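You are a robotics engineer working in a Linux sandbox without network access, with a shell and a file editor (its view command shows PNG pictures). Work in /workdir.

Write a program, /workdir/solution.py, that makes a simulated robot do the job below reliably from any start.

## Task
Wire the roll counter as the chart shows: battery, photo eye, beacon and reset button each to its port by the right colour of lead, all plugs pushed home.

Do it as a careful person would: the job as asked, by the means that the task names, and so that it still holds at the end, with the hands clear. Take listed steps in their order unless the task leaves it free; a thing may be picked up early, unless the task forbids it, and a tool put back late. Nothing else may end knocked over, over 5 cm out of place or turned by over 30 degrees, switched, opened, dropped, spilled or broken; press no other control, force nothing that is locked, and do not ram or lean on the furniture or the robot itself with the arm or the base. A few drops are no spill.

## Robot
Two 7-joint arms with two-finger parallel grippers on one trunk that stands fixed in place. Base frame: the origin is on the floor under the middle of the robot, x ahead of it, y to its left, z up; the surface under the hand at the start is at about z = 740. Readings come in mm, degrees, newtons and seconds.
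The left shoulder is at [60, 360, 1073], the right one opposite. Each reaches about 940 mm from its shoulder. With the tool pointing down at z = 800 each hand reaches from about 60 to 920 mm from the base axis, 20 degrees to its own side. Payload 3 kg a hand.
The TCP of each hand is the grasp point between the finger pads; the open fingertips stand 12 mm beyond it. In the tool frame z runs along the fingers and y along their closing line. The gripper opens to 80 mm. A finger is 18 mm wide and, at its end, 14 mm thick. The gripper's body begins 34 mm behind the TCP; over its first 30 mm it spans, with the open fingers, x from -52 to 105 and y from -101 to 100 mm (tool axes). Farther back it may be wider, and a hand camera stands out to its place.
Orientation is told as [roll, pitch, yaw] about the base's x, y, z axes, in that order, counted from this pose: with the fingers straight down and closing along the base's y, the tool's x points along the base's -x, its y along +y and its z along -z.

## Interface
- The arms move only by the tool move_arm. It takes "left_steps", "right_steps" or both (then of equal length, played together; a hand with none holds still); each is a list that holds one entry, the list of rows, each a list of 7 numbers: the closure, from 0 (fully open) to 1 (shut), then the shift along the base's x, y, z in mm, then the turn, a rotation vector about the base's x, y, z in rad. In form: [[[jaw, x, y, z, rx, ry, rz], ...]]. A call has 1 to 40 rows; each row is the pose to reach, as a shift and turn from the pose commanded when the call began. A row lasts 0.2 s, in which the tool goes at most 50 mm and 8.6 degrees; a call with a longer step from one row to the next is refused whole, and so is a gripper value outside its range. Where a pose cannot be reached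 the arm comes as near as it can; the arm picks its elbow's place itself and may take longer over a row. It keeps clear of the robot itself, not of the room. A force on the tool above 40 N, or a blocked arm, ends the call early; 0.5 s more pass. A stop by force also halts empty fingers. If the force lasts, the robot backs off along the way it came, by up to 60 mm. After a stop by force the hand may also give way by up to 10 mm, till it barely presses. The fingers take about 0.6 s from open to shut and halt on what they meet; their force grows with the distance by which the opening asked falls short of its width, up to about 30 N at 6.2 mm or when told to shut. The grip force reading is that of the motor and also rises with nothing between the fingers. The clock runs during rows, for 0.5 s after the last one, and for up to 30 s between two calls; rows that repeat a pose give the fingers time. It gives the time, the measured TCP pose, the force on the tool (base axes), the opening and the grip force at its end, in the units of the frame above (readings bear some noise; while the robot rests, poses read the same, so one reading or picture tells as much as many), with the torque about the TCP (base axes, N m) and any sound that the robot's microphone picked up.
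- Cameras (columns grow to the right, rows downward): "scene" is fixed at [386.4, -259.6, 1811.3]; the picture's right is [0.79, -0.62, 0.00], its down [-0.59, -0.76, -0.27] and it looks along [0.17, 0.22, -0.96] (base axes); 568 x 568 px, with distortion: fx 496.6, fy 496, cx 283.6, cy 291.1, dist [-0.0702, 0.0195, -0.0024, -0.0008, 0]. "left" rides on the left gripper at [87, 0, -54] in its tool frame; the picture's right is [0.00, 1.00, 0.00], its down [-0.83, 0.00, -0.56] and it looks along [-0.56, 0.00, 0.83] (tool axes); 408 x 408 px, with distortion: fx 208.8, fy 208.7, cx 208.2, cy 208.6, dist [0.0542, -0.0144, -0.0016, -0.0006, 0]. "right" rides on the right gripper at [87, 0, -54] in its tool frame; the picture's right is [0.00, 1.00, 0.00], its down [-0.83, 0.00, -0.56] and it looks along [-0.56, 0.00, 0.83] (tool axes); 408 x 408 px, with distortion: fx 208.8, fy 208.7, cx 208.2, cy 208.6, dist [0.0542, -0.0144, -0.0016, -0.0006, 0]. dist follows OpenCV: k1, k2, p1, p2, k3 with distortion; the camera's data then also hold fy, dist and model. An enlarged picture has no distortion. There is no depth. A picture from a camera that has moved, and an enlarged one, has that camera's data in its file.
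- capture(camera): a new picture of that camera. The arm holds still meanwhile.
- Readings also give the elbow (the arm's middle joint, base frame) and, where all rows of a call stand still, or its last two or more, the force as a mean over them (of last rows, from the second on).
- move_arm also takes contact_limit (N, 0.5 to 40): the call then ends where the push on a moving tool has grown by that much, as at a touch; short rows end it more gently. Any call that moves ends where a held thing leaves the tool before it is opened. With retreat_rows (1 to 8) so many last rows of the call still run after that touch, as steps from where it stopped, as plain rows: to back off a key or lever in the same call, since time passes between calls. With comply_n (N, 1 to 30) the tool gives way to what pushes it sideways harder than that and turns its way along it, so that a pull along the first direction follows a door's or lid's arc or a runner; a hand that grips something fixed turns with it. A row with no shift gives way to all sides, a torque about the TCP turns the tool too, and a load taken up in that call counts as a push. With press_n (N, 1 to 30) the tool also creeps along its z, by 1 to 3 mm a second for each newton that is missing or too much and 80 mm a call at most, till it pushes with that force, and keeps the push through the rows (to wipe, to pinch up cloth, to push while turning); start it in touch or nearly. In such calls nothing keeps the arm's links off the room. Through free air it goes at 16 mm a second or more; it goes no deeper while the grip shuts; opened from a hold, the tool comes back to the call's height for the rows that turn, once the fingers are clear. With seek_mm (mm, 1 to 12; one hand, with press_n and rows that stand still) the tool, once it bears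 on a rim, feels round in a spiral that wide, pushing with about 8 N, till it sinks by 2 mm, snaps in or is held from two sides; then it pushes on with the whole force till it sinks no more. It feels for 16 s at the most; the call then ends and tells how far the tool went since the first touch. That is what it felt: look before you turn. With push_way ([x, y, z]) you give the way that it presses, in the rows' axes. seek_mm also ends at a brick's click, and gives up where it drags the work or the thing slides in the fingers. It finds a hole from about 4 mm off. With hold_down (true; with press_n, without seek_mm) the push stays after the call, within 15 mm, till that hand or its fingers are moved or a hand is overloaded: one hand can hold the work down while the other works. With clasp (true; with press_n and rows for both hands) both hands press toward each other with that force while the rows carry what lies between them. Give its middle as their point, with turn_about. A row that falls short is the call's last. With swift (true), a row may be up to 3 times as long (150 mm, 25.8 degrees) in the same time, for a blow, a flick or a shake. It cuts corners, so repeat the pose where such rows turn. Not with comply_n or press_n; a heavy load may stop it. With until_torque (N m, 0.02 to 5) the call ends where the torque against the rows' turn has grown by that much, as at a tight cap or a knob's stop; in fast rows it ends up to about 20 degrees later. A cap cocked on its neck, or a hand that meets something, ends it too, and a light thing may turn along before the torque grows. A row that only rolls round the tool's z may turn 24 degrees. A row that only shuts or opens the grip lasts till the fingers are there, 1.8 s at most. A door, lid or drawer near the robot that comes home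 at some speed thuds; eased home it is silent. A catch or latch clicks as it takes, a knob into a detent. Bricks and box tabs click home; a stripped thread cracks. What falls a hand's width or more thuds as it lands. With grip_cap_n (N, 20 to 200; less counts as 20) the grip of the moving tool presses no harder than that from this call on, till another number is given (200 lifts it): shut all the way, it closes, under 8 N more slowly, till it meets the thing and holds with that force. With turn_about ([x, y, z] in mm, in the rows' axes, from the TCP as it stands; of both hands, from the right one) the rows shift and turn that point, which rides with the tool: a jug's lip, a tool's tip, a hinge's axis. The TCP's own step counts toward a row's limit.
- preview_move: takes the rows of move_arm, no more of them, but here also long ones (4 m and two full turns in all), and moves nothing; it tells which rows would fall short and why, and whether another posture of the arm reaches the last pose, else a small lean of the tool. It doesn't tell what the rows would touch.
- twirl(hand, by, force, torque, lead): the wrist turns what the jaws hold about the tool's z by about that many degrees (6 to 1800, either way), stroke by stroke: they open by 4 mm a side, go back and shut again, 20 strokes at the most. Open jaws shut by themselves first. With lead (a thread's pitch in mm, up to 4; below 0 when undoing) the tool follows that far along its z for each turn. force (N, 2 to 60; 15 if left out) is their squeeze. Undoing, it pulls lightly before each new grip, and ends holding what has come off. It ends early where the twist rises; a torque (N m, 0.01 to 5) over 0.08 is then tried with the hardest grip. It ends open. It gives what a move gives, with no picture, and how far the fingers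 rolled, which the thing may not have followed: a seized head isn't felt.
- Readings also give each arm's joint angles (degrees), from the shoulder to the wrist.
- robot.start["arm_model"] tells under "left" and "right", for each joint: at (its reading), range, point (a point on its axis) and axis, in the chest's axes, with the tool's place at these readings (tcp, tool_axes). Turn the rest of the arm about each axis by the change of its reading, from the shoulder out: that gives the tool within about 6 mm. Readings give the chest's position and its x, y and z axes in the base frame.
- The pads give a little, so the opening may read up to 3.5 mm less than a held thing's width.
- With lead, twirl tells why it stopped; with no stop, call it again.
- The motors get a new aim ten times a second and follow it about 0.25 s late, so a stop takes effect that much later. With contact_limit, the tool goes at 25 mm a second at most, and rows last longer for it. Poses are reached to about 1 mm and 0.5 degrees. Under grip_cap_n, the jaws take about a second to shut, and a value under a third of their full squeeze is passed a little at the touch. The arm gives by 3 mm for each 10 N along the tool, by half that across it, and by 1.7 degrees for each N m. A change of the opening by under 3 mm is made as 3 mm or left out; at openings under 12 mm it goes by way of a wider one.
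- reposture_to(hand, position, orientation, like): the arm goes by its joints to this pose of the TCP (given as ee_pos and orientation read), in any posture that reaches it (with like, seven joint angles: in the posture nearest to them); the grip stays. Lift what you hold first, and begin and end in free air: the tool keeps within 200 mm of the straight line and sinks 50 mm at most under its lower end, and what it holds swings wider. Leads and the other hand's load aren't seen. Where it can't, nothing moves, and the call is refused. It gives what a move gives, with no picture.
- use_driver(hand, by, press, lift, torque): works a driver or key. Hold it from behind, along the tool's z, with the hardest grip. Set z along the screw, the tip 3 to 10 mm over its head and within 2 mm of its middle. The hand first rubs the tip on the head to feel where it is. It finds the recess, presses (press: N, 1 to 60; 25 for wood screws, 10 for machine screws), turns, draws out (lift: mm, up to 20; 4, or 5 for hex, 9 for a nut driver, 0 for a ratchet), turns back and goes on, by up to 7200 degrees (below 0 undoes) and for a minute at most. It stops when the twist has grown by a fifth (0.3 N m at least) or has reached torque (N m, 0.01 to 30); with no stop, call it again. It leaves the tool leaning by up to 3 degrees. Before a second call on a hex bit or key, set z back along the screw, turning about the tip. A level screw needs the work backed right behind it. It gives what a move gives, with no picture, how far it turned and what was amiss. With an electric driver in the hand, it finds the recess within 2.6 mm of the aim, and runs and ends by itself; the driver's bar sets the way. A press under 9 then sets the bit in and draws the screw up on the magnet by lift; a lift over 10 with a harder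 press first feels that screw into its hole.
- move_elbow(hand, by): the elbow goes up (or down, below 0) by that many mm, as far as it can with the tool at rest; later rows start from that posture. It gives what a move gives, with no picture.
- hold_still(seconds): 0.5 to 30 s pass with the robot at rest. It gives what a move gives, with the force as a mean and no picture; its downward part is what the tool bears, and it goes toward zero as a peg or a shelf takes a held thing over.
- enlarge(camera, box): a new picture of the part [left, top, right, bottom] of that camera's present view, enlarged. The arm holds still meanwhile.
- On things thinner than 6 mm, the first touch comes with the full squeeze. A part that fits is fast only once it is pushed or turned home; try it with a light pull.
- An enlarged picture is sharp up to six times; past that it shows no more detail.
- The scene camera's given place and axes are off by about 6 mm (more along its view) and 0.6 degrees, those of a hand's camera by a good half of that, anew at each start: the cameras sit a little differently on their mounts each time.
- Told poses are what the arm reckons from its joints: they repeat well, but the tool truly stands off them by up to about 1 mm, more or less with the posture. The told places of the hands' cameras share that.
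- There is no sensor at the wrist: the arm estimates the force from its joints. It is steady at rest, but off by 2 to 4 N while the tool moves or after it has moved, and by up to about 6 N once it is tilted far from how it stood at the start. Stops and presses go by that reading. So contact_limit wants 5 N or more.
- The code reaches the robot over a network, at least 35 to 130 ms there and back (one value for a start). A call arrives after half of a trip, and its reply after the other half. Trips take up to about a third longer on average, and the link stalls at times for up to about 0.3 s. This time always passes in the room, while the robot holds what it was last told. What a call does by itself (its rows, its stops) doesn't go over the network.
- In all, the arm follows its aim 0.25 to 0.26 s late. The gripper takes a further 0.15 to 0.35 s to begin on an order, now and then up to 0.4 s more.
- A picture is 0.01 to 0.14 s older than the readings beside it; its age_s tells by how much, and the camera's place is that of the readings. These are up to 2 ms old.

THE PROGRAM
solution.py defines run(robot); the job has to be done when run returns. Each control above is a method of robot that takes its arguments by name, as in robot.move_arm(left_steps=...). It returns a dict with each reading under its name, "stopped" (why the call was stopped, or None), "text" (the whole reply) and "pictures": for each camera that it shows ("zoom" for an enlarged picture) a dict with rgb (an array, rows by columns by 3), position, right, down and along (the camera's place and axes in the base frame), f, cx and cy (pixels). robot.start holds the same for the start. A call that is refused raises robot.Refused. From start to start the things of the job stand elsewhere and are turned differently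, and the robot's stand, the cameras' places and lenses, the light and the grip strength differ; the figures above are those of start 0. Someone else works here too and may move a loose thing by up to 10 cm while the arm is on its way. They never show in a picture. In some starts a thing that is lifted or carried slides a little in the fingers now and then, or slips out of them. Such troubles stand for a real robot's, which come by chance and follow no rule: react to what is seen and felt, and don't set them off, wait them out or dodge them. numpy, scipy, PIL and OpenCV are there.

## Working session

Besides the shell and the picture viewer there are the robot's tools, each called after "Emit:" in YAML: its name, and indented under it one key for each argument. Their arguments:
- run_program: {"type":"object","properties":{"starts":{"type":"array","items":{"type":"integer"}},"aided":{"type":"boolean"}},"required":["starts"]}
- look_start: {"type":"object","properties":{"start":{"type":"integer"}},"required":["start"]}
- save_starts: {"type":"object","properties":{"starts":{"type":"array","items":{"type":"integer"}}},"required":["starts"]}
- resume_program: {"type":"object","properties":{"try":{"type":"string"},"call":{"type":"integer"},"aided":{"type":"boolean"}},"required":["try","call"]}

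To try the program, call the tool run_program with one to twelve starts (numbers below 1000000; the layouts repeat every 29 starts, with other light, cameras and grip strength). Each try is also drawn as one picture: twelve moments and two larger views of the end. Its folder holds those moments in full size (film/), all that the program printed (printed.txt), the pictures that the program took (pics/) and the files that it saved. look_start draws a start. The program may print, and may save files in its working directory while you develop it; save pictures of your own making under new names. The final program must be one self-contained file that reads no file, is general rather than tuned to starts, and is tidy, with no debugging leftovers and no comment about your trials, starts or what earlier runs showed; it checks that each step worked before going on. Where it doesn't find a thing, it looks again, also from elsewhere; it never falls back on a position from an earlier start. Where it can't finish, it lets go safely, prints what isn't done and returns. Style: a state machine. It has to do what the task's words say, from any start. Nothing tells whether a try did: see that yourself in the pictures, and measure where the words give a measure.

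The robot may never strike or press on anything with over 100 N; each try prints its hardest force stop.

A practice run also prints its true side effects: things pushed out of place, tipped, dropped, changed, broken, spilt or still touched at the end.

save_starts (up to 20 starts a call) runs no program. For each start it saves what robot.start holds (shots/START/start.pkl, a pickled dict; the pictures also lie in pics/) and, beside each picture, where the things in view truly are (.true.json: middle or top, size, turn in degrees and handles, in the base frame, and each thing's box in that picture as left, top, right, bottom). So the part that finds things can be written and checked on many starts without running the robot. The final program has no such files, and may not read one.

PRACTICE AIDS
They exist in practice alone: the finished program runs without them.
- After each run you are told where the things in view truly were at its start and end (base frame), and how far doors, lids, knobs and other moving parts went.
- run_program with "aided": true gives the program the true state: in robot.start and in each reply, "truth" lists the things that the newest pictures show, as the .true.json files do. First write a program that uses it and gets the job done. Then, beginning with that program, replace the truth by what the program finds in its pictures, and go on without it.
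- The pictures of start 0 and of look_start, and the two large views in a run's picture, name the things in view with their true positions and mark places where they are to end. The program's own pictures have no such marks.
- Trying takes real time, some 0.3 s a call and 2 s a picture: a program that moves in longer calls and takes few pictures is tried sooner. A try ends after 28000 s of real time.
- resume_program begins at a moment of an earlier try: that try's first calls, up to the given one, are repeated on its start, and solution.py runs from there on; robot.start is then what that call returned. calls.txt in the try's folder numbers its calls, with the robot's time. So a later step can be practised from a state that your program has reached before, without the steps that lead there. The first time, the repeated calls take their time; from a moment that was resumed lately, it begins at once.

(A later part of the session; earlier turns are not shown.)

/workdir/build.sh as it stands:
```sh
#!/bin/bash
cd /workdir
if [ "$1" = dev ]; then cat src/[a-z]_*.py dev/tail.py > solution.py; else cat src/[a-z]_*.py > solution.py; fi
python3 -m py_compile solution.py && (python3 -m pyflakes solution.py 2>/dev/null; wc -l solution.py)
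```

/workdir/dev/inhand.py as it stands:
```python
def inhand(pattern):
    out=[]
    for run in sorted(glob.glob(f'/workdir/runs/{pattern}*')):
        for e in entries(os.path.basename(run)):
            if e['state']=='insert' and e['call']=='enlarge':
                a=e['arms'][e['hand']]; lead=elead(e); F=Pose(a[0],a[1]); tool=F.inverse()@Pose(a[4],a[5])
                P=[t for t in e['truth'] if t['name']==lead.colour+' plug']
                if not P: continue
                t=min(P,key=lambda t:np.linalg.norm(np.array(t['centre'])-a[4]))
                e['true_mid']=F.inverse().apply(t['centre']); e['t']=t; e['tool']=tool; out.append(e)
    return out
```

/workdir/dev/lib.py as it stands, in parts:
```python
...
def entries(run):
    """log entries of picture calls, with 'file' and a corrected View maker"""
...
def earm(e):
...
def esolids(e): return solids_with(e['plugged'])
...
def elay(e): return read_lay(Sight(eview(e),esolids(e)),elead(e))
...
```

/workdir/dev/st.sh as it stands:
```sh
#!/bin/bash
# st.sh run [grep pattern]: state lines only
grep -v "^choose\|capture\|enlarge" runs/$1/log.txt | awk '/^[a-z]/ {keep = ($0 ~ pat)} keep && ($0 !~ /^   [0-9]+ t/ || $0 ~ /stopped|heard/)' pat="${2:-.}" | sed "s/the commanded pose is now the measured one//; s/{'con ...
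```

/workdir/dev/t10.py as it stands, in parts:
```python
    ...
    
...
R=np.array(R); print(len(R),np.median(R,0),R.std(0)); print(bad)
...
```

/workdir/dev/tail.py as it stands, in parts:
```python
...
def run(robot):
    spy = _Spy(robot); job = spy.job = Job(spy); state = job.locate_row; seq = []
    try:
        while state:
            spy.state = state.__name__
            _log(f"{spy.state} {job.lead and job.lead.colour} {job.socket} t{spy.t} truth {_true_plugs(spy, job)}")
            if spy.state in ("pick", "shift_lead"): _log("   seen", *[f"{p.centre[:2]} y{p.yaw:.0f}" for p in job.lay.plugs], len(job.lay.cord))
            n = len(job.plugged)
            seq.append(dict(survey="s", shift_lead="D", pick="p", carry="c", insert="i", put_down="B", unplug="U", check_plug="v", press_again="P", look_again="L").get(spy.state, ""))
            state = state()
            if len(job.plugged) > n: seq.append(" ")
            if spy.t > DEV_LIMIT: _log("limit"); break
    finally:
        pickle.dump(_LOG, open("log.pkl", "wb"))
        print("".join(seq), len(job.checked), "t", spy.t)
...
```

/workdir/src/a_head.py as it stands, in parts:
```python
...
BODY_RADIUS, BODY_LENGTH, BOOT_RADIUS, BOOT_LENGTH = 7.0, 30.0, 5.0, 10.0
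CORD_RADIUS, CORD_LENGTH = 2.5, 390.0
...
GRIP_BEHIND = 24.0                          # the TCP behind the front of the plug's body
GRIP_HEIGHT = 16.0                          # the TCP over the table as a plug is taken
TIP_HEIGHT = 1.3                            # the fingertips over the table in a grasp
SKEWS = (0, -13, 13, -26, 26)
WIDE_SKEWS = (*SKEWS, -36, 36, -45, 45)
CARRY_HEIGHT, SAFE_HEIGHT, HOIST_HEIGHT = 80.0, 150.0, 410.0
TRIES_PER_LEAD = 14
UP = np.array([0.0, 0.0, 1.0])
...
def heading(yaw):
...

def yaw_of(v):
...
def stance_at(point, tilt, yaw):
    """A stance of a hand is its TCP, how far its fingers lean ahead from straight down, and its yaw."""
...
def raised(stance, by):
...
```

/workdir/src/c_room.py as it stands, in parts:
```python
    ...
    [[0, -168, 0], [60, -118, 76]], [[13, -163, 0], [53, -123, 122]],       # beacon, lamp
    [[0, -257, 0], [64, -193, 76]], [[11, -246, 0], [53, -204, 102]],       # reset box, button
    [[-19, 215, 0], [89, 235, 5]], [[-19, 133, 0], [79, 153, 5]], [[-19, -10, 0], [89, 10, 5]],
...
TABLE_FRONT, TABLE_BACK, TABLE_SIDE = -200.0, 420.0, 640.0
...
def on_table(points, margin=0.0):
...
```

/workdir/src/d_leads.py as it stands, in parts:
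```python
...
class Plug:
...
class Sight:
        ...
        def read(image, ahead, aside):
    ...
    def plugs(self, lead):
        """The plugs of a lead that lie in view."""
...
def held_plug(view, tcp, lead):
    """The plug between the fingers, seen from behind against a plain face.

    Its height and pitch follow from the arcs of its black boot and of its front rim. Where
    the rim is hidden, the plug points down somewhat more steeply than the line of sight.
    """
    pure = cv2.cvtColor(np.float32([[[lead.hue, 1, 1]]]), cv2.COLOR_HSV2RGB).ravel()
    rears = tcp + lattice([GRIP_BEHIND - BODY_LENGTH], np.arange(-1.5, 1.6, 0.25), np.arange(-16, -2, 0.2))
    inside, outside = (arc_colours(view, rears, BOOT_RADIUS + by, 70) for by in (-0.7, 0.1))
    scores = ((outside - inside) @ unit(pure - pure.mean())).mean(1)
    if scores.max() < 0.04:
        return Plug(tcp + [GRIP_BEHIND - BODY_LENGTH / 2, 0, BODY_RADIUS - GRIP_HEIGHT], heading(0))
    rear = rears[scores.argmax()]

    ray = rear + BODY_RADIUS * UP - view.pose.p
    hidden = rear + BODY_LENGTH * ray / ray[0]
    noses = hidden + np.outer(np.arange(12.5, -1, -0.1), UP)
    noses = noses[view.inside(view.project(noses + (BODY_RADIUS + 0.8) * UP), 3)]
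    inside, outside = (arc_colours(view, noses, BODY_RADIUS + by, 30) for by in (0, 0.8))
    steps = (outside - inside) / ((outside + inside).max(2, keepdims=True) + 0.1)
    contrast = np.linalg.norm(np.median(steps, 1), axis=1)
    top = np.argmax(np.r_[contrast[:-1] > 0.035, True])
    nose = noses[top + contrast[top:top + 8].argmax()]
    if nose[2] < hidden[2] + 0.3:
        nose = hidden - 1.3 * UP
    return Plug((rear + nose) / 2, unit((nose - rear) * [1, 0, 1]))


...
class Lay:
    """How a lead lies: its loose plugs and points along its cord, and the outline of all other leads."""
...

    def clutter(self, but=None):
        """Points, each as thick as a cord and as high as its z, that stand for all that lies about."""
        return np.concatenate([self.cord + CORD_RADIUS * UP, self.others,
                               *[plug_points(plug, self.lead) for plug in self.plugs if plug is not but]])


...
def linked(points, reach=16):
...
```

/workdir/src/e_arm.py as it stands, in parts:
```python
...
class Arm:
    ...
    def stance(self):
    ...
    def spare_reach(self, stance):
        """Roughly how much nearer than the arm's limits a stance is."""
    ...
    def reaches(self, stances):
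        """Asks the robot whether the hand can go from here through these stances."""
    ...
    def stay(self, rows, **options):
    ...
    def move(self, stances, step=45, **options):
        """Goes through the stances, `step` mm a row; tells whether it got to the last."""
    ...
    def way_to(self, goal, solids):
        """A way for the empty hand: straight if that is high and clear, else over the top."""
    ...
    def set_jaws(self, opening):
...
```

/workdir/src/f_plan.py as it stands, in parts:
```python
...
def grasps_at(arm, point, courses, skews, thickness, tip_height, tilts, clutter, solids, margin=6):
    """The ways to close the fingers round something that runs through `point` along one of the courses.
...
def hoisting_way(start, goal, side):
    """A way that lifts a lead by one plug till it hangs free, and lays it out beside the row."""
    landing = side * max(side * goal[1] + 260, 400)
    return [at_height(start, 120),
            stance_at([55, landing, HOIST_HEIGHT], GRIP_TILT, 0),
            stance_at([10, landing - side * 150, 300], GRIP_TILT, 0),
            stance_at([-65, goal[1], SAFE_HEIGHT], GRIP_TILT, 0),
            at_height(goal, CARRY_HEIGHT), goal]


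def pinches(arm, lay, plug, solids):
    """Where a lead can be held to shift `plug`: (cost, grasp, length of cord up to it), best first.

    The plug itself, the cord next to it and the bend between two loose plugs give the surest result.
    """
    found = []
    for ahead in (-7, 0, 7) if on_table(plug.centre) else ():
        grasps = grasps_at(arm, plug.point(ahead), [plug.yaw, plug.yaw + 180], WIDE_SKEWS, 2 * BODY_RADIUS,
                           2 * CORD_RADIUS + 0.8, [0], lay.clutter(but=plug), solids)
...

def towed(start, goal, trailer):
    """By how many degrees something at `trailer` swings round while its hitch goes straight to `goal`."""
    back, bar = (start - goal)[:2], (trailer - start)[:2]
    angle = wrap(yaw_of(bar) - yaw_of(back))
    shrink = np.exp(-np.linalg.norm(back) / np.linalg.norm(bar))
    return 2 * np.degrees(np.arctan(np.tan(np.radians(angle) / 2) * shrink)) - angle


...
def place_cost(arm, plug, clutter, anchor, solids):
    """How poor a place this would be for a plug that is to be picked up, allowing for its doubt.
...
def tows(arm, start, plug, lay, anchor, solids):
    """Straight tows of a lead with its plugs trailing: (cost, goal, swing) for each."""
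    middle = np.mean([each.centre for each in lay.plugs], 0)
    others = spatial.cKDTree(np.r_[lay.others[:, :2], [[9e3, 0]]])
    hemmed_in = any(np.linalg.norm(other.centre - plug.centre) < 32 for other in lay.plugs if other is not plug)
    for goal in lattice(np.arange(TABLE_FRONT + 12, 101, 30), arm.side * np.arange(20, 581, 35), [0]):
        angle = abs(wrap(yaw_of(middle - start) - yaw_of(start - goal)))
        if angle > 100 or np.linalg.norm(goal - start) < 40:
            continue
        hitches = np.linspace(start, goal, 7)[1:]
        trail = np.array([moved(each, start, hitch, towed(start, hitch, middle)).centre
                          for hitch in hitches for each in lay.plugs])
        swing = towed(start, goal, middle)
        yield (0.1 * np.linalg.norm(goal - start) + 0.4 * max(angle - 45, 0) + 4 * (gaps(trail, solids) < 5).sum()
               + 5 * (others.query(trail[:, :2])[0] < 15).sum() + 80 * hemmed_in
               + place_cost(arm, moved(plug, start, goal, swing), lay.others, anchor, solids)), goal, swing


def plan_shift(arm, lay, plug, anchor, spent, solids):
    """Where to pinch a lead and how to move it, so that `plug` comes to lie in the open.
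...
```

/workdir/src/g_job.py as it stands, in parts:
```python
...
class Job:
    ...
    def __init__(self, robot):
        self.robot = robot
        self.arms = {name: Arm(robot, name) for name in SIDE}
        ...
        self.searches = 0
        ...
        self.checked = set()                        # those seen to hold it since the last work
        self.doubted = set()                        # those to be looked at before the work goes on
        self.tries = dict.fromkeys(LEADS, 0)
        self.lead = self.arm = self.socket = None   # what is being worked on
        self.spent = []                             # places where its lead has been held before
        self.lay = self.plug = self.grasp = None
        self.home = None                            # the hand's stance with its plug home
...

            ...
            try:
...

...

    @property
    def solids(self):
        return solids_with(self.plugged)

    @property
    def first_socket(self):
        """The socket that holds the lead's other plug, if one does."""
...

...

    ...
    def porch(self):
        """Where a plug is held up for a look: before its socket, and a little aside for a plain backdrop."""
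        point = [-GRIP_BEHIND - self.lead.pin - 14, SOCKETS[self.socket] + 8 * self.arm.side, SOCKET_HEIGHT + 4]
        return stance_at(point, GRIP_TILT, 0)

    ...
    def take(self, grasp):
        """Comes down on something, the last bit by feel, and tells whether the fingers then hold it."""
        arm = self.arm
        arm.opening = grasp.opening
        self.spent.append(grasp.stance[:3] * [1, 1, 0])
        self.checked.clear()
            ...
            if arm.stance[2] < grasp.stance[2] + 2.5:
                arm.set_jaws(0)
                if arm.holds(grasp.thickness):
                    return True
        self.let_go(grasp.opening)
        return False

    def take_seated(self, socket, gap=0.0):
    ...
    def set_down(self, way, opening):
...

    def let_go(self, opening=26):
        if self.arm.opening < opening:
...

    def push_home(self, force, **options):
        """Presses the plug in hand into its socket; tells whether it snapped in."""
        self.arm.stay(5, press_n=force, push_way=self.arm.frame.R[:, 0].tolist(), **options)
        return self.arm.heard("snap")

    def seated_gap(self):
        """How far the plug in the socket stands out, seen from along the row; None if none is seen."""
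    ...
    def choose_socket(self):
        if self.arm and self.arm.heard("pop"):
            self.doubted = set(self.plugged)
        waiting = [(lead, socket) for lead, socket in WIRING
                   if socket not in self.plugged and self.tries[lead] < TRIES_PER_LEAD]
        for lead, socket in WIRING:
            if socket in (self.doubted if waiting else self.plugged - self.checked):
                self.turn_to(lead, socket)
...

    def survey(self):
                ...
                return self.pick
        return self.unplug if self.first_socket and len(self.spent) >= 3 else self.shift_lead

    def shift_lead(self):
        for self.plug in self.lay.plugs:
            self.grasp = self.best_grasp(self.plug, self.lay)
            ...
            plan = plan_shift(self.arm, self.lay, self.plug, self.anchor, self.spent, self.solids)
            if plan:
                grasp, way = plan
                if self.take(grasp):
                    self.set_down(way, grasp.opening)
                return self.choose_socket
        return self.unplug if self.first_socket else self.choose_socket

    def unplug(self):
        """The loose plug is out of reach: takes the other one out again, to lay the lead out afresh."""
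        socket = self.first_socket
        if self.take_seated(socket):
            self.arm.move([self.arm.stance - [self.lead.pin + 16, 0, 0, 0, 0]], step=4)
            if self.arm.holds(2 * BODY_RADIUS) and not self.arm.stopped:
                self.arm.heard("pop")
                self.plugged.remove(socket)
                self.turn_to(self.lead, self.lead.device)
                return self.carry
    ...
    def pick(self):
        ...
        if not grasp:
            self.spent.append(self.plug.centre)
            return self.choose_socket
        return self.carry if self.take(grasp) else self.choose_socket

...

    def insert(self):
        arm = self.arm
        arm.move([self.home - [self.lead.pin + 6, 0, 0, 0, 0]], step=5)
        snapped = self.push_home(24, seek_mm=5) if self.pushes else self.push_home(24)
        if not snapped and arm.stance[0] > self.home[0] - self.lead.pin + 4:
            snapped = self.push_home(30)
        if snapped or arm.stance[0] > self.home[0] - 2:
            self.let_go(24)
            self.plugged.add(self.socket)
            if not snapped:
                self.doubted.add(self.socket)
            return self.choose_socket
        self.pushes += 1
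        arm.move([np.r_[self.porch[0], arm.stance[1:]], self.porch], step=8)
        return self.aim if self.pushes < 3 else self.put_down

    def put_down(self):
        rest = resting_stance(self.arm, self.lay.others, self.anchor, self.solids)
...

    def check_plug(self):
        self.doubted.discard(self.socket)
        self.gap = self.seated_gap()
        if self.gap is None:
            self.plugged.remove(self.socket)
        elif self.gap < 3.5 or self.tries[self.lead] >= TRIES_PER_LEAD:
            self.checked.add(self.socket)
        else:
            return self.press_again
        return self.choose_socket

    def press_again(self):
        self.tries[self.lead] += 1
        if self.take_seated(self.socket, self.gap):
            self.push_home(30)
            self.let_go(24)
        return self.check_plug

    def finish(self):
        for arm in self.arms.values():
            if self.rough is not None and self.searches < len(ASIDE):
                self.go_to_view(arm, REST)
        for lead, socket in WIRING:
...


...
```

View /workdir/view/a.png

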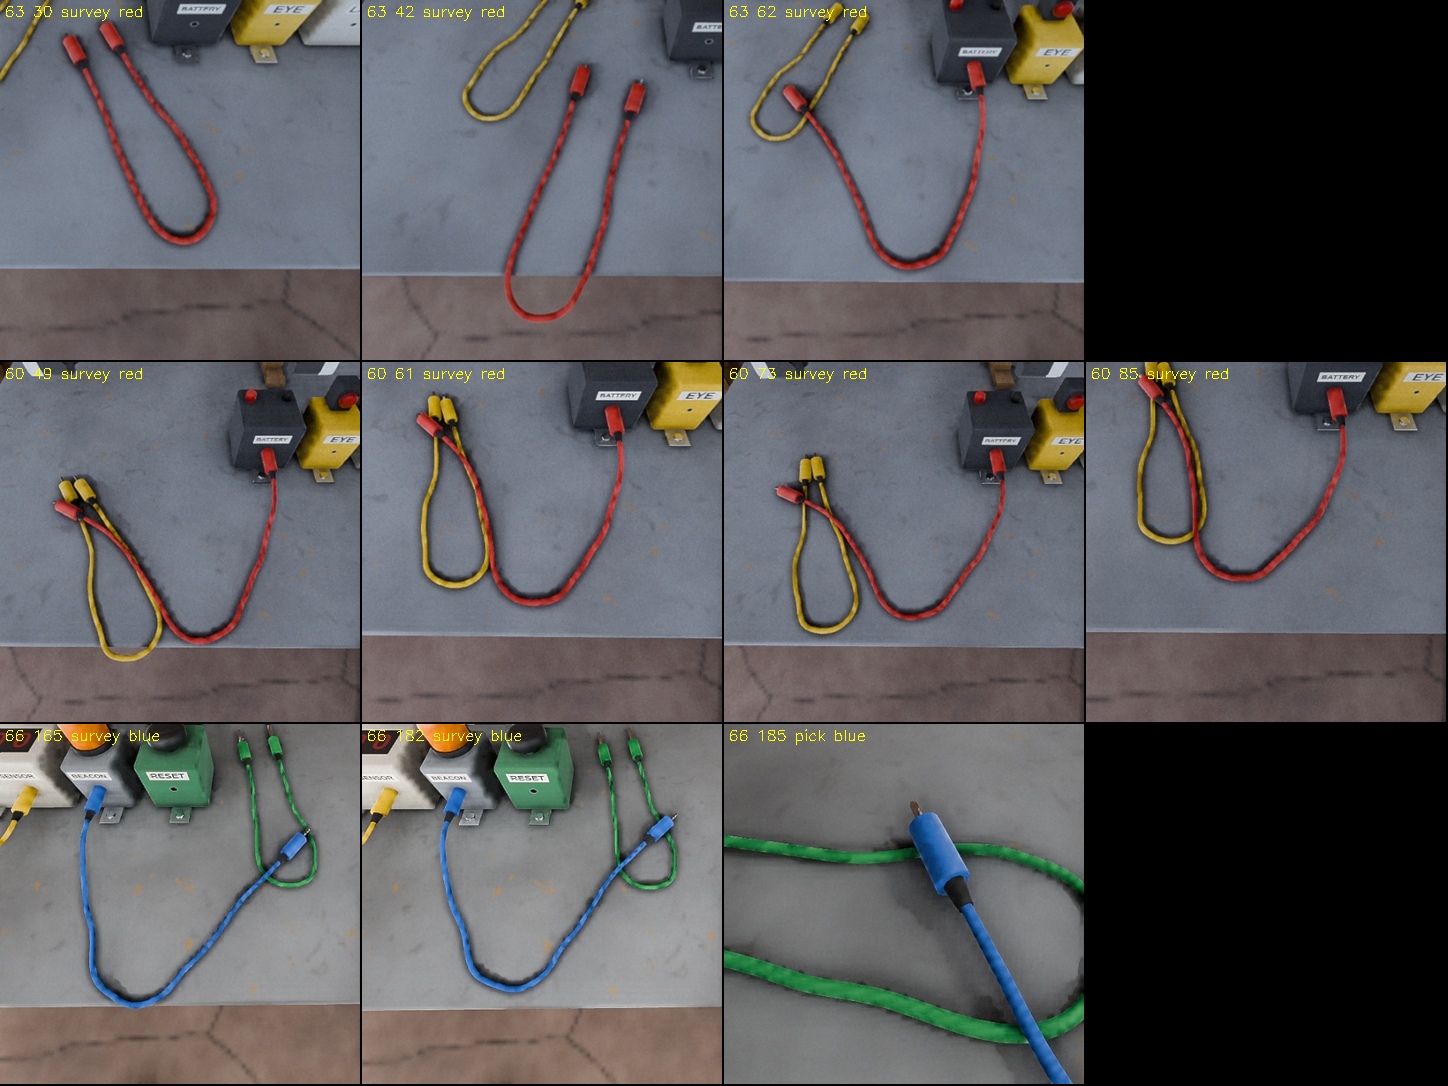

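```bash
cd /workdir && for r in 76 77; do grep -B3 -A3 "40 N\|force" runs/012_start$r/log.txt | grep -v "enlarge\|capture" | sed "s/the commanded pose is now the measured one//; s/stopped in row//; s/([a-z]* hand)//; s/  */ /g" | cut -c1-200; echo; done; dev/st.sh 012_start76 "blue beacon" 160 | head -20;  dev/st.sh 012_start66 "blue LAMP" 160 | head -24; grep -h -A7 "^aim" runs/012_start68/log.txt | grep -A12 "aim red 12" | grep -v enlarge | cut -c1-170 | head -14
```

```text
 take [ 45.5 -426.7 16. 25. -1. ] open 32 thick 14.0
 134 t170.7 r 5r [ 46.7 -426. 37. 25.1 -0.9] F [-1.7, -0.3, -0.2] w 32.2 g 0.0 
 135 t172.9 r 1r [ 44.6 -427.5 15.3 25.2 -0.9] F [-1.6, 0.0, 2.8] w 32.0 g 0.1 {'contact_limit': 8} 
 136 t174.0 r 2r [ 44.5 -426.4 15.1 24.8 -0.6] F [-0.6, -0.6, -0.6] w 26.8 g 1.7 1 : the force on the tool passed its limit at 40 N (the readings are from after the stop); 
 137 t174.9 r 2r [ 44.6 -426.6 15.1 24.9 -0.6] F [-0.7, -0.8, -0.6] w 31.8 g 0.1 
 138 t176.1 r 3r [ 44.5 -427.2 149.7 24.8 -0.6] F [-1.0, 0.3, -0.7] w 31.8 g 0.1 
choose_socket blue beacon t176.1 truth (56 -426 7 y0 t90) (54 -470 7 y-1 t90)

 143 t187.9 r 5r [ -25.7 -143.3 49.4 24.4 0.1] F [-7.9, -2.5, 3.4] w 12.8 g 27.3 {'press_n': 24} 
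 144 t189.5 r 5r [ -18.6 -143.2 49. 23.7 0.1] F [-26.0, -6.4, 4.2] w 12.8 g 27.2 {'press_n': 30} heard: snap
 145 t191.2 r 2r [ -18.7 -143.3 49. 23.7 0. ] F [-1.5, -0.7, 1.3] w 23.8 g 0.1 
 146 t192.2 r 3r [ -13.4 -142.3 79.6 23.9 -0.1] F [-1.0, -0.9, 0.7] w 23.8 g 0.1 3 : the force on the tool passed its limit at 40 N (the readings are from after the stop); 
choose_socket blue beacon t192.2 truth (-15 -143 40 y0 t90) (-3 -366 12 y-41 t96)
survey blue LAMP t192.2 truth (-15 -143 40 y0 t90) (-3 -366 12 y-41 t96)
 147 t194.6 r 9r [-110.2 -329.3 249.5 0.3 0. ] F [-1.2, 0.8, 1.7] w 80.0 g 0.0 

survey blue beacon t156.3  (55 -426 7 y-1 t90) (54 -470 7 y-1 t90)
pick blue beacon t158.3  (55 -426 7 y-1 t90) (54 -470 7 y-1 t90)
 seen [55.6 -427.2] y-1 [55. -471.3] y0 336
survey blue beacon t161.5  (55 -426 7 y-1 t90) (54 -470 7 y-1 t90)
pick blue beacon t164.6  (55 -426 7 y-1 t90) (54 -470 7 y-1 t90)
 seen [55.5 -427. ] y-1 [54.6 -471. ] y0 343
 take [45.5 -426.7 16. 25. -1. ] open 32 thick 14.0
 136 t174.0 r 2r [44.5 -426.4 15.1 24.8 -0.6] F [-0.6, -0.6, -0.6] w 26.8 g 1.7 1 : the force on the tool passed its limit at 40 N (the readings are from after 
survey blue beacon t176.1  (56 -426 7 y0 t90) (54 -470 7 y-1 t90)
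pick blue beacon t178.5  (56 -426 7 y0 t90) (54 -470 7 y-1 t90)
 seen [56.7 -426.6] y1 [54.6 -470.9] y0 339
 take [44.7 -470.4 16. 25. -1. ] open 32 thick 14.0
carry blue beacon t187.1  (56 -426 7 y0 t90) (54 -470 8 y-1 t90)
aim blue beacon t196.1  (-96 -285 7 y-64 t90) (-43 -151 35 y1 t90)
 held pitch -0.9 centre [9. 0.4 -9.8]
insert blue beacon t196.9  (-96 -285 7 y-64 t90) (-43 -151 35 y1 t90)
 156 t201.3 r 5r [-23.7 -143. 49.2 25.4 -0.1] F [-29.6, -4.0, 3.1] w 12.6 g 33.5 heard: snap
check_plug blue beacon t333.3  (-14 68 40 y0 t90) (-15 -143 40 y0 t90)
 gap blue beacon -0.0
survey blue LAMP t183.7  (-14 -144 40 y0 t90) (-60 -351 7 y-44 t90)
pick blue LAMP t186.3  (-14 -144 40 y0 t90) (-60 -351 7 y-44 t90)
 seen [-61.5 -350.4] y-44 295
survey blue LAMP t190.0  (-14 -144 40 y0 t90) (-60 -351 7 y-44 t90)
pick blue LAMP t193.6  (-14 -144 40 y0 t90) (-60 -351 7 y-44 t90)
 seen [-61.5 -350.5] y-44 285
survey blue LAMP t197.4  (-14 -144 40 y0 t90) (-60 -351 7 y-44 t90)
shift_lead blue LAMP t201.0  (-14 -144 40 y0 t90) (-60 -351 7 y-44 t90)
 seen [-61.9 -350.3] y-44 292
 take [-107.6 -303.6 13.3 0. -45. ] open 23 thick 5.0
survey blue LAMP t214.8  (-14 -144 40 y0 t90) (-53 -359 7 y-42 t89)
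unplug blue LAMP t217.1  (-14 -144 40 y0 t90) (-53 -359 7 y-42 t89)
 take [-24. -143. 49. 25. 0.] open 26 thick 14.0
 169 t226.7 r 8r [-53.9 -143.6 49.4 25. 0.3] F [1.2, 0.8, 2.0] w 12.5 g 31.0 heard: pop
survey blue LAMP t245.2  (-14 -144 40 y0 t90) (-30 -368 11 y-47 t92)
pick blue LAMP t247.8  (-14 -144 40 y0 t90) (-30 -368 11 y-47 t92)
 seen [-28.9 -367.5] y-46 287
 take [-35.7 -364.1 16. 25. -72. ] open 42 thick 14.0
carry blue LAMP t257.9  (-14 -144 40 y0 t90) (-32 -371 11 y-71 t93)
aim blue LAMP t263.9  (-14 -144 40 y0 t90) (-45 60 40 y1 t97)
 held pitch 7.5 centre [9. 0.9 -5.4]
insert blue LAMP t264.7  (-14 -144 40 y0 t90) (-45 59 40 y1 t97)
 195 t269.7 r 5r [-22. 67.3 46. 17.5 -0.1] F [-30.2, -7.6, 5.0] w 12.8 g 30.8 heard: snap
check_plug blue LAMP t393.0  (-14 -144 40 y0 t90) (-15 66 40 y0 t90)
aim red 12 V t85.6 truth (-40 30 36 y0 t91) (-16 225 40 y0 t90)
   70 t86.4 l 1r [-47.7  30.4  44.1  25.4   0.2] F [1.2, 1.6, 0.0] w 12.6 g 40.9  
   held pitch 12.5 centre [ 9.  -0.2 -5.1]
insert red 12 V t86.4 truth (-40 30 36 y0 t91) (-16 225 40 y0 t90)
   72 t88.6 l 8r [-38.8  22.4  46.8  12.8   0.3] F [0.9, -0.9, -0.2] w 12.6 g 40.4  
   73 t90.2 l 5r [-29.5  21.   46.4  11.9   0.3] F [-24.7, 5.4, 4.5] w 12.6 g 40.7 {'press_n': 24} 
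   74 t92.3 l 8r [-39.6  32.   44.4  25.6  -0.4] F [1.3, 0.9, 0.2] w 12.6 g 40.7  
aim red 12 V t92.3 truth (-32 32 36 y-1 t91) (-16 225 40 y0 t90)
   75 t93.1 l 1r [-39.6  31.9  44.4  25.5  -0.4] F [1.4, 0.6, 0.4] w 12.6 g 41.1  
   held pitch 0.2 centre [ 9.  -0.7 -8.6]
insert red 12 V t93.1 truth (-32 32 36 y-1 t91) (-16 225 40 y0 t90)
   77 t94.3 l 3r [-39.7  22.4  48.6  25.8  -0.1] F [0.6, 1.0, -0.2] w 12.6 g 40.9  
   78 t99.1 l 5r [-22.9  22.6  48.5  23.9  -0. ] F [-1.9, 2.5, 0.9] w 12.6 g 40.8 {'press_n': 24, 'seek_mm': 5} stopped in row 5 (left hand): it sank and bears again, or 
   79 t100.5 l 2r [-22.9  22.6  48.5  23.9  -0. ] F [0.0, 1.4, 0.7] w 23.5 g 0.0  
```

```bash
cd /workdir && sed -i "s/e\['state'\]=='insert' and e\['call'\]=='enlarge'/e['state']=='aim' and e['call']=='enlarge'/" dev/inhand.py && python3 dev/t10.py 012
```

```text
108 [ 0.   -0.11 -0.21  0.    0.38] [1.48 1.33 1.07 0.55 1.01]
['g0:5', 'b0:-3', 'r1:11']
[ 0.5  -0.11 -0.25 -0.13  0.4 ] [1.49 0.54 0.55 0.55 1.  ] [-0.04 -0.09]
```

View /workdir/view/a.png

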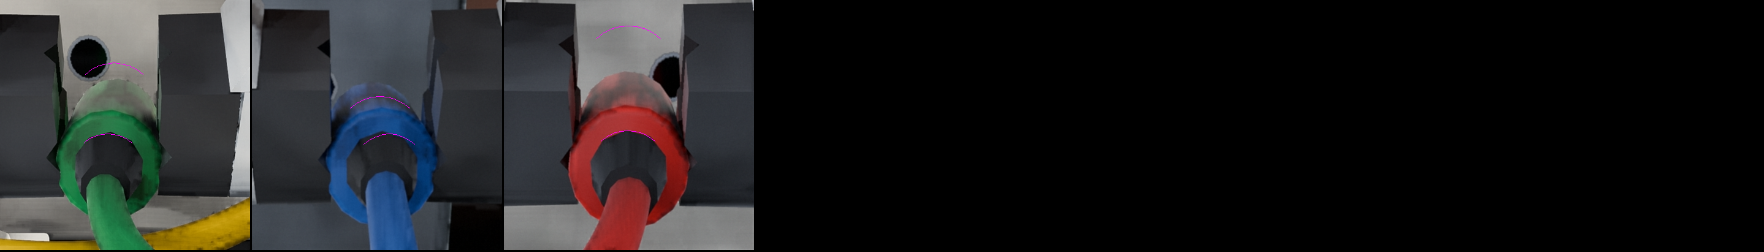

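```bash
cd /workdir && python3 - <<'EOF'
def rep(a,b):
    global s
    assert s.count(a)==1,(s.count(a),a)
    s=s.replace(a,b)
s=open('src/d_leads.py').read()
rep('''    steps = (outside - inside) / ((outside + inside).max(2, keepdims=True) + 0.1)
    contrast = np.linalg.norm(np.median(steps, 1), axis=1)
''','''    steps = np.median((outside - inside) / ((outside + inside).max(2, keepdims=True) + 0.1), 1)
    contrast = np.linalg.norm(steps[10:] - steps[:-10], axis=1)
    noses = noses[10:]
''')
rep("np.arange(12.5, -1, -0.1)","np.arange(13, -1, -0.1)")
open('src/d_leads.py','w').write(s)
EOF
python3 dev/t10.py 012
python3 - <<'EOF'
def rep(a,b):
    global s
    assert s.count(a)==1,(s.count(a),a)
    s=s.replace(a,b)
s=open('/workdir/src/f_plan.py').read()
a=s.index('def pinches'); b=s.index('def towed')
s=s[:a]+'''def cord_grasps(arm, lay, solids):
    """The ways to pinch a lead's cord where it lies by itself: the index of its point and a grasp, for each."""
    tree = spatial.cKDTree(lay.cord)
    rest = Lay(lay.lead, lay.plugs, lay.cord[:0], lay.others).clutter()
    for i in np.unique(np.round(lay.cord / 10), axis=0, return_index=True)[1]:
        near = lay.cord[tree.query_ball_point(lay.cord[i], 11)]
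        if len(near) > 5 and on_table(lay.cord[i], 3):
            point = lay.cord[tree.query_ball_point(lay.cord[i], 4)].mean(0)
            course = yaw_of(np.linalg.svd(near - near.mean(0))[2][0])
            along, across = abs((lay.cord - point) @ np.c_[heading(course), heading(course + 90)]).T
            apart = lay.cord[(along > 30) | (across > 5 + along ** 2 / 50)] + CORD_RADIUS * UP
            for grasp in grasps_at(arm, point, [course, course + 180], (0, -20, 20, -40, 40), 2 * CORD_RADIUS,
                                   PINCH_TIP_HEIGHT, [0, 15, 30], np.r_[apart, rest], solids)[:2]:
                yield i, grasp


def pinches(arm, lay, plug, solids):
    """Where a lead can be held to shift `plug`: (cost, grasp, length of cord up to it), best first.

    The plug itself, the cord next to it and the bend between two loose plugs give the surest result.
    """
    found = []
    for ahead in (-7, 0, 7) if on_table(plug.centre) else ():
        grasps = grasps_at(arm, plug.point(ahead), [plug.yaw, plug.yaw + 180], WIDE_SKEWS, 2 * BODY_RADIUS,
                           2 * CORD_RADIUS + 0.8, [0], lay.clutter(but=plug), solids)
        found += [(grasp.cost + abs(ahead), grasp, 0) for grasp in grasps[:2]]
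    if len(lay.cord) == 0:
        return found
    ends = spatial.cKDTree(lay.cord).query([each.point(-BODY_LENGTH) for each in (plug, *lay.plugs)])[1]
    lengths = sparse.csgraph.dijkstra(linked(lay.cord), indices=ends)
    for i, grasp in cord_grasps(arm, lay, solids):
        length = CORD_LENGTH - lengths[1:, i].min() if np.isinf(lengths[0, i]) else lengths[0, i]
        doubt = 10 + 0.6 * max(length - 30, 0)
        if len(lay.plugs) == 2:
            doubt = min(doubt, 0.6 * abs(length - CORD_LENGTH / 2))
        if 10 < length < CORD_LENGTH - 80:
            found.append((grasp.cost + min(doubt, 70), grasp, length))
    return sorted(found, key=lambda pinch: pinch[0])


'''+s[b:]
rep('''    hemmed_in = any(np.linalg.norm(other.centre - plug.centre) < 32 for other in lay.plugs if other is not plug)
''','')
rep("80 * hemmed_in","80 * lay.huddled")
s+='''

def plan_hang(arm, lay, solids):
    """Where to pinch a tangled lead, and a way that lets it hang out and lays it down with its plugs ahead."""
    if len(lay.cord) == 0:
        return None
    ends = np.mean([plug.centre for plug in lay.plugs] or lay.cord, 0)
    aside = min(arm.side * np.arange(385, 521, 35),
                key=lambda y: place_cost(arm, Plug(np.array([30, y, 0]), heading(0)), lay.others, None, solids))
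    grasps = [grasp for _, grasp in cord_grasps(arm, lay, solids)]
    for grasp in sorted(grasps, key=lambda grasp: grasp.cost - np.linalg.norm(grasp.stance[:3] - ends))[:20]:
        _, _, height, tilt, yaw = grasp.stance
        end = stance_at([TABLE_FRONT + 35, aside, height], tilt, yaw - yaw_of(ends - grasp.stance[:3]))
        way = [raised(grasp.stance, SAFE_HEIGHT), end + [185, 0, 270, 0, 0], raised(end, 25), end]
        if arm.spare_reach(end) > 0 and arm.reaches(arm.way_to(grasp.stance, solids) + way):
            return grasp, way
    return None
'''
rep("max(side * goal[1] + 260, 400)","max(side * goal[1] + 260, 440)")
open('/workdir/src/f_plan.py','w').write(s)

s=open('/workdir/src/d_leads.py').read()
rep('''    def clutter(self, but=None):''','''    @property
    def huddled(self):
        """Whether its two plugs lie too close together for a finger to get between them."""
        return len(self.plugs) == 2 and np.linalg.norm(self.plugs[0].centre - self.plugs[1].centre) < 32

    def clutter(self, but=None):''')
open('/workdir/src/d_leads.py','w').write(s)

s=open('/workdir/src/a_head.py').read()
rep('''GRIP_HEIGHT = 16.0 ''','''GRIP_HEIGHT = 16.6 ''')
rep('''TIP_HEIGHT = 1.3                            # the fingertips over the table in a grasp
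''','''TIP_HEIGHT = 1.9                            # its fingertips then
PINCH_TIP_HEIGHT = 1.3                      # the fingertips as a cord is taken
''')
open('/workdir/src/a_head.py','w').write(s)

s=open('/workdir/src/c_room.py').read()
rep("[53, -204, 102]","[53, -204, 105]")
open('/workdir/src/c_room.py','w').write(s)

s=open('/workdir/src/g_job.py').read()
rep('''        self.spent = []                             # places''','''        self.shifts = 0                             # of the lead, for this socket
        self.spent = []                             # places''')
rep('''        self.doubted = set()   ''','''        self.firm = set()                           # those pushed home with no plug heard to pop since
        self.doubted = set()   ''')
rep("            self.spent = []\n","            self.shifts, self.spent = 0, []\n")
rep("SOCKETS[self.socket] + 8 * self.arm.side","SOCKETS[self.socket] + 10 * self.arm.side")
rep('''                arm.set_jaws(0)
                if arm.holds''','''                arm.set_jaws(0)
                if arm.stopped:
                    arm.move([raised(arm.stance, 1)])
                    arm.set_jaws(0)
                if arm.holds''')
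rep('''    def push_home(self, force, **options):
        """Presses the plug in hand into its socket; tells whether it snapped in."""
        self.arm.stay(5, press_n=force, push_way=self.arm.frame.R[:, 0].tolist(), **options)
''','''    def leave_seated(self):
        self.arm.set_jaws(24)
        self.arm.move([self.arm.stance + [-12, 0, 12, 0, 0]])
        self.let_go(24)

    def push_home(self, force, depth, **options):
        """Presses the plug in hand into its socket, long enough to go `depth`; tells whether it snapped in."""
        self.arm.stay(7 + int(depth / 3), press_n=force, push_way=self.arm.frame.R[:, 0].tolist(), **options)
''')
rep('''            self.doubted = set(self.plugged)
''','''            self.doubted, self.firm = set(self.plugged), set()
''')
rep('''        return self.unplug if self.first_socket and len(self.spent) >= 3 else self.shift_lead

    def shift_lead(self):
        for self.plug in self.lay.plugs:''','''        if self.shifts % 3 == 2 or (self.shifts % 3 == 1 and self.lay.huddled):
            return self.lay_out_afresh
        return self.shift_lead

    def shift_lead(self):
        self.shifts += 1
        for self.plug in self.lay.plugs:''')
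rep('''            if plan:
                grasp, way = plan
                if self.take(grasp):
                    self.set_down(way, grasp.opening)
                return self.choose_socket
        return self.unplug if self.first_socket else self.choose_socket

    def unplug(self):
        """The loose plug is out of reach: takes the other one out again, to lay the lead out afresh."""
''','''            if plan:
                self.move_lead(*plan)
                return self.choose_socket
        return self.lay_out_afresh

    def lay_out_afresh(self):
        self.shifts = 0
        if self.first_socket:
            return self.unplug
        plan = plan_hang(self.arm, self.lay, self.solids)
        if plan:
            self.move_lead(*plan)
        return self.choose_socket

    def unplug(self):
''')
rep('''    def let_go(self''','''    def move_lead(self, grasp, way):
        if self.take(grasp):
            self.set_down(way, grasp.opening)

    def let_go(self''')
rep('''            self.spent.append(self.plug.centre)
''','''            self.spent += [self.plug.centre] * (2 if near else 1)
''')
rep('''        arm = self.arm
        arm.stay(1)
        if not arm.holds''','''        arm = self.arm
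        arm.move([self.porch, self.porch])
        if not arm.holds''')
a=s.index('    def insert(self)'); b=s.index('    def put_down')
s=s[:a]+'''    def insert(self):
        arm, depth = self.arm, self.lead.pin + 6
        arm.move([self.home - [depth, 0, 0, 0, 0]], step=5)
        snapped = self.push_home(24, 0, seek_mm=5) if self.pushes else self.push_home(24, depth)
        if arm.stance[0] > self.home[0] - self.lead.pin + 4 and not (snapped and arm.stance[0] > self.home[0] - 1):
            snapped |= self.push_home(30, max(self.home[0] - arm.stance[0], 0))
        if snapped or arm.stance[0] > self.home[0] - 1:
            self.leave_seated()
            self.plugged.add(self.socket)
            (self.firm if snapped else self.doubted).add(self.socket)
            return self.choose_socket
        self.pushes += 1
        arm.move([np.r_[self.porch[0], arm.stance[1:]]], step=8)
        return self.aim if self.pushes < 3 else self.put_down

'''+s[b:]
a=s.index('    def check_plug(self)'); b=s.index('    def finish')
s=s[:a]+'''    def check_plug(self):
        self.doubted.discard(self.socket)
        self.gap = self.seated_gap()
        if self.gap is None:
            self.plugged.remove(self.socket)
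        elif self.gap < (3.5 if self.socket in self.firm else 0.3):
            self.checked.add(self.socket)
        elif self.tries[self.lead] < TRIES_PER_LEAD:
            return self.press_again
        else:
            self.given_up.add(self.socket)
        return self.choose_socket

    def press_again(self):
        self.tries[self.lead] += 1
        if self.take_seated(self.socket, self.gap):
            self.push_home(30, self.gap)
            self.leave_seated()
            self.firm.add(self.socket)
        return self.check_plug

'''+s[b:]
rep("self.plugged - self.checked):","self.plugged - self.checked - self.given_up):")
rep('''        self.tries = dict''','''        self.given_up = set()                       # those whose plug would not go home
        self.tries = dict''')
open('/workdir/src/g_job.py','w').write(s)
s=open('/workdir/dev/tail.py').read()
s=s.replace('unplug="U"','unplug="U", lay_out_afresh="H"').replace('("pick", "shift_lead")','("pick", "shift_lead", "lay_out_afresh")')
open('/workdir/dev/tail.py','w').write(s)
EOF
./build.sh dev
cat > dev/t15.py <<'EOF'
exec(open('dev/lib.py').read())
for run,n in (('012_start77',181),('012_start73',169),('012_start73',181),('012_start60',49)):
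    e=[e for e in entries(run) if e['n']==n][0]; arm=earm(e); lay=elay(e); t=time.time()
    p=plan_shift(arm,lay,lay.plugs[0],None,[],esolids(e)); t1=time.time()-t; h=plan_hang(arm,lay,esolids(e))
    print(run,n,lay.huddled,'%.1f %.1f'%(t1,time.time()-t),p and (p[0].stance,p[1][-1]),h and (h[0].stance,h[1][1]))
EOF
python3 dev/t15.py
```

```text
108 [ 0.   -0.16 -0.24  0.    0.38] [1.48 0.55 0.56 0.55 1.01]
['b0:-2']
[ 0.5  -0.13 -0.27 -0.13  0.42] [1.48 0.52 0.56 0.55 1.01] [-0.04 -0.11]
1347 solution.py
012_start77 181 True 1.3 1.8 (array([  35.67, -380.33,   13.3 ,    0.  ,    9.72]), array([ -14.33, -355.33,   13.3 ,    0.  ,   29.72])) (array([ -95.6 , -427.6 ,   13.3 ,    0.  ,  -47.62]), array([  20.  , -420.  ,  283.3 ,    0.  ,  -65.01]))
012_start73 169 True 0.7 1.0 (array([  41.  , -421.  ,   13.3 ,    0.  ,  -22.11]), array([ -98.  , -475.  ,   13.3 ,    0.  ,  -42.73])) (array([  41.  , -421.  ,   13.3 ,    0.  ,  -22.11]), array([  20.  , -420.  ,  283.3 ,    0.  ,  -81.85]))
012_start73 181 True 0.9 1.5 (array([   5.  , -389.  ,   13.3 ,    0.  ,   39.84]), array([ -20.  , -364.  ,   13.3 ,    0.  ,   39.84])) (array([ -97.  , -483.  ,   13.3 ,    0.  ,  -35.04]), array([  20.  , -420.  ,  283.3 ,    0.  ,  -77.64]))
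012_start60 49 False 0.9 1.3 (array([-115.  ,  389.  ,   13.3 ,    0.  ,   38.35]), array([-65.  , 364.  ,  13.3 ,   0.  ,  18.35])) (array([-124.  ,  246.33,   13.3 ,    0.  ,  -32.44]), array([  20.  ,  420.  ,  283.3 ,    0.  , -106.75]))
```

```bash
cd /workdir && python3 - <<'EOF'
s=open('/workdir/src/g_job.py').read()
a='''        if self.shifts % 3 == 2 or (self.shifts % 3 == 1 and self.lay.huddled):
            return self.lay_out_afresh
        return self.shift_lead
'''
assert a in s
s=s.replace(a,'''        return self.shift_lead if self.shifts < (1 if self.lay.huddled else 2) else self.lay_out_afresh
''')
open('/workdir/src/g_job.py','w').write(s)
EOF
./build.sh dev
```

```text
1345 solution.py
```

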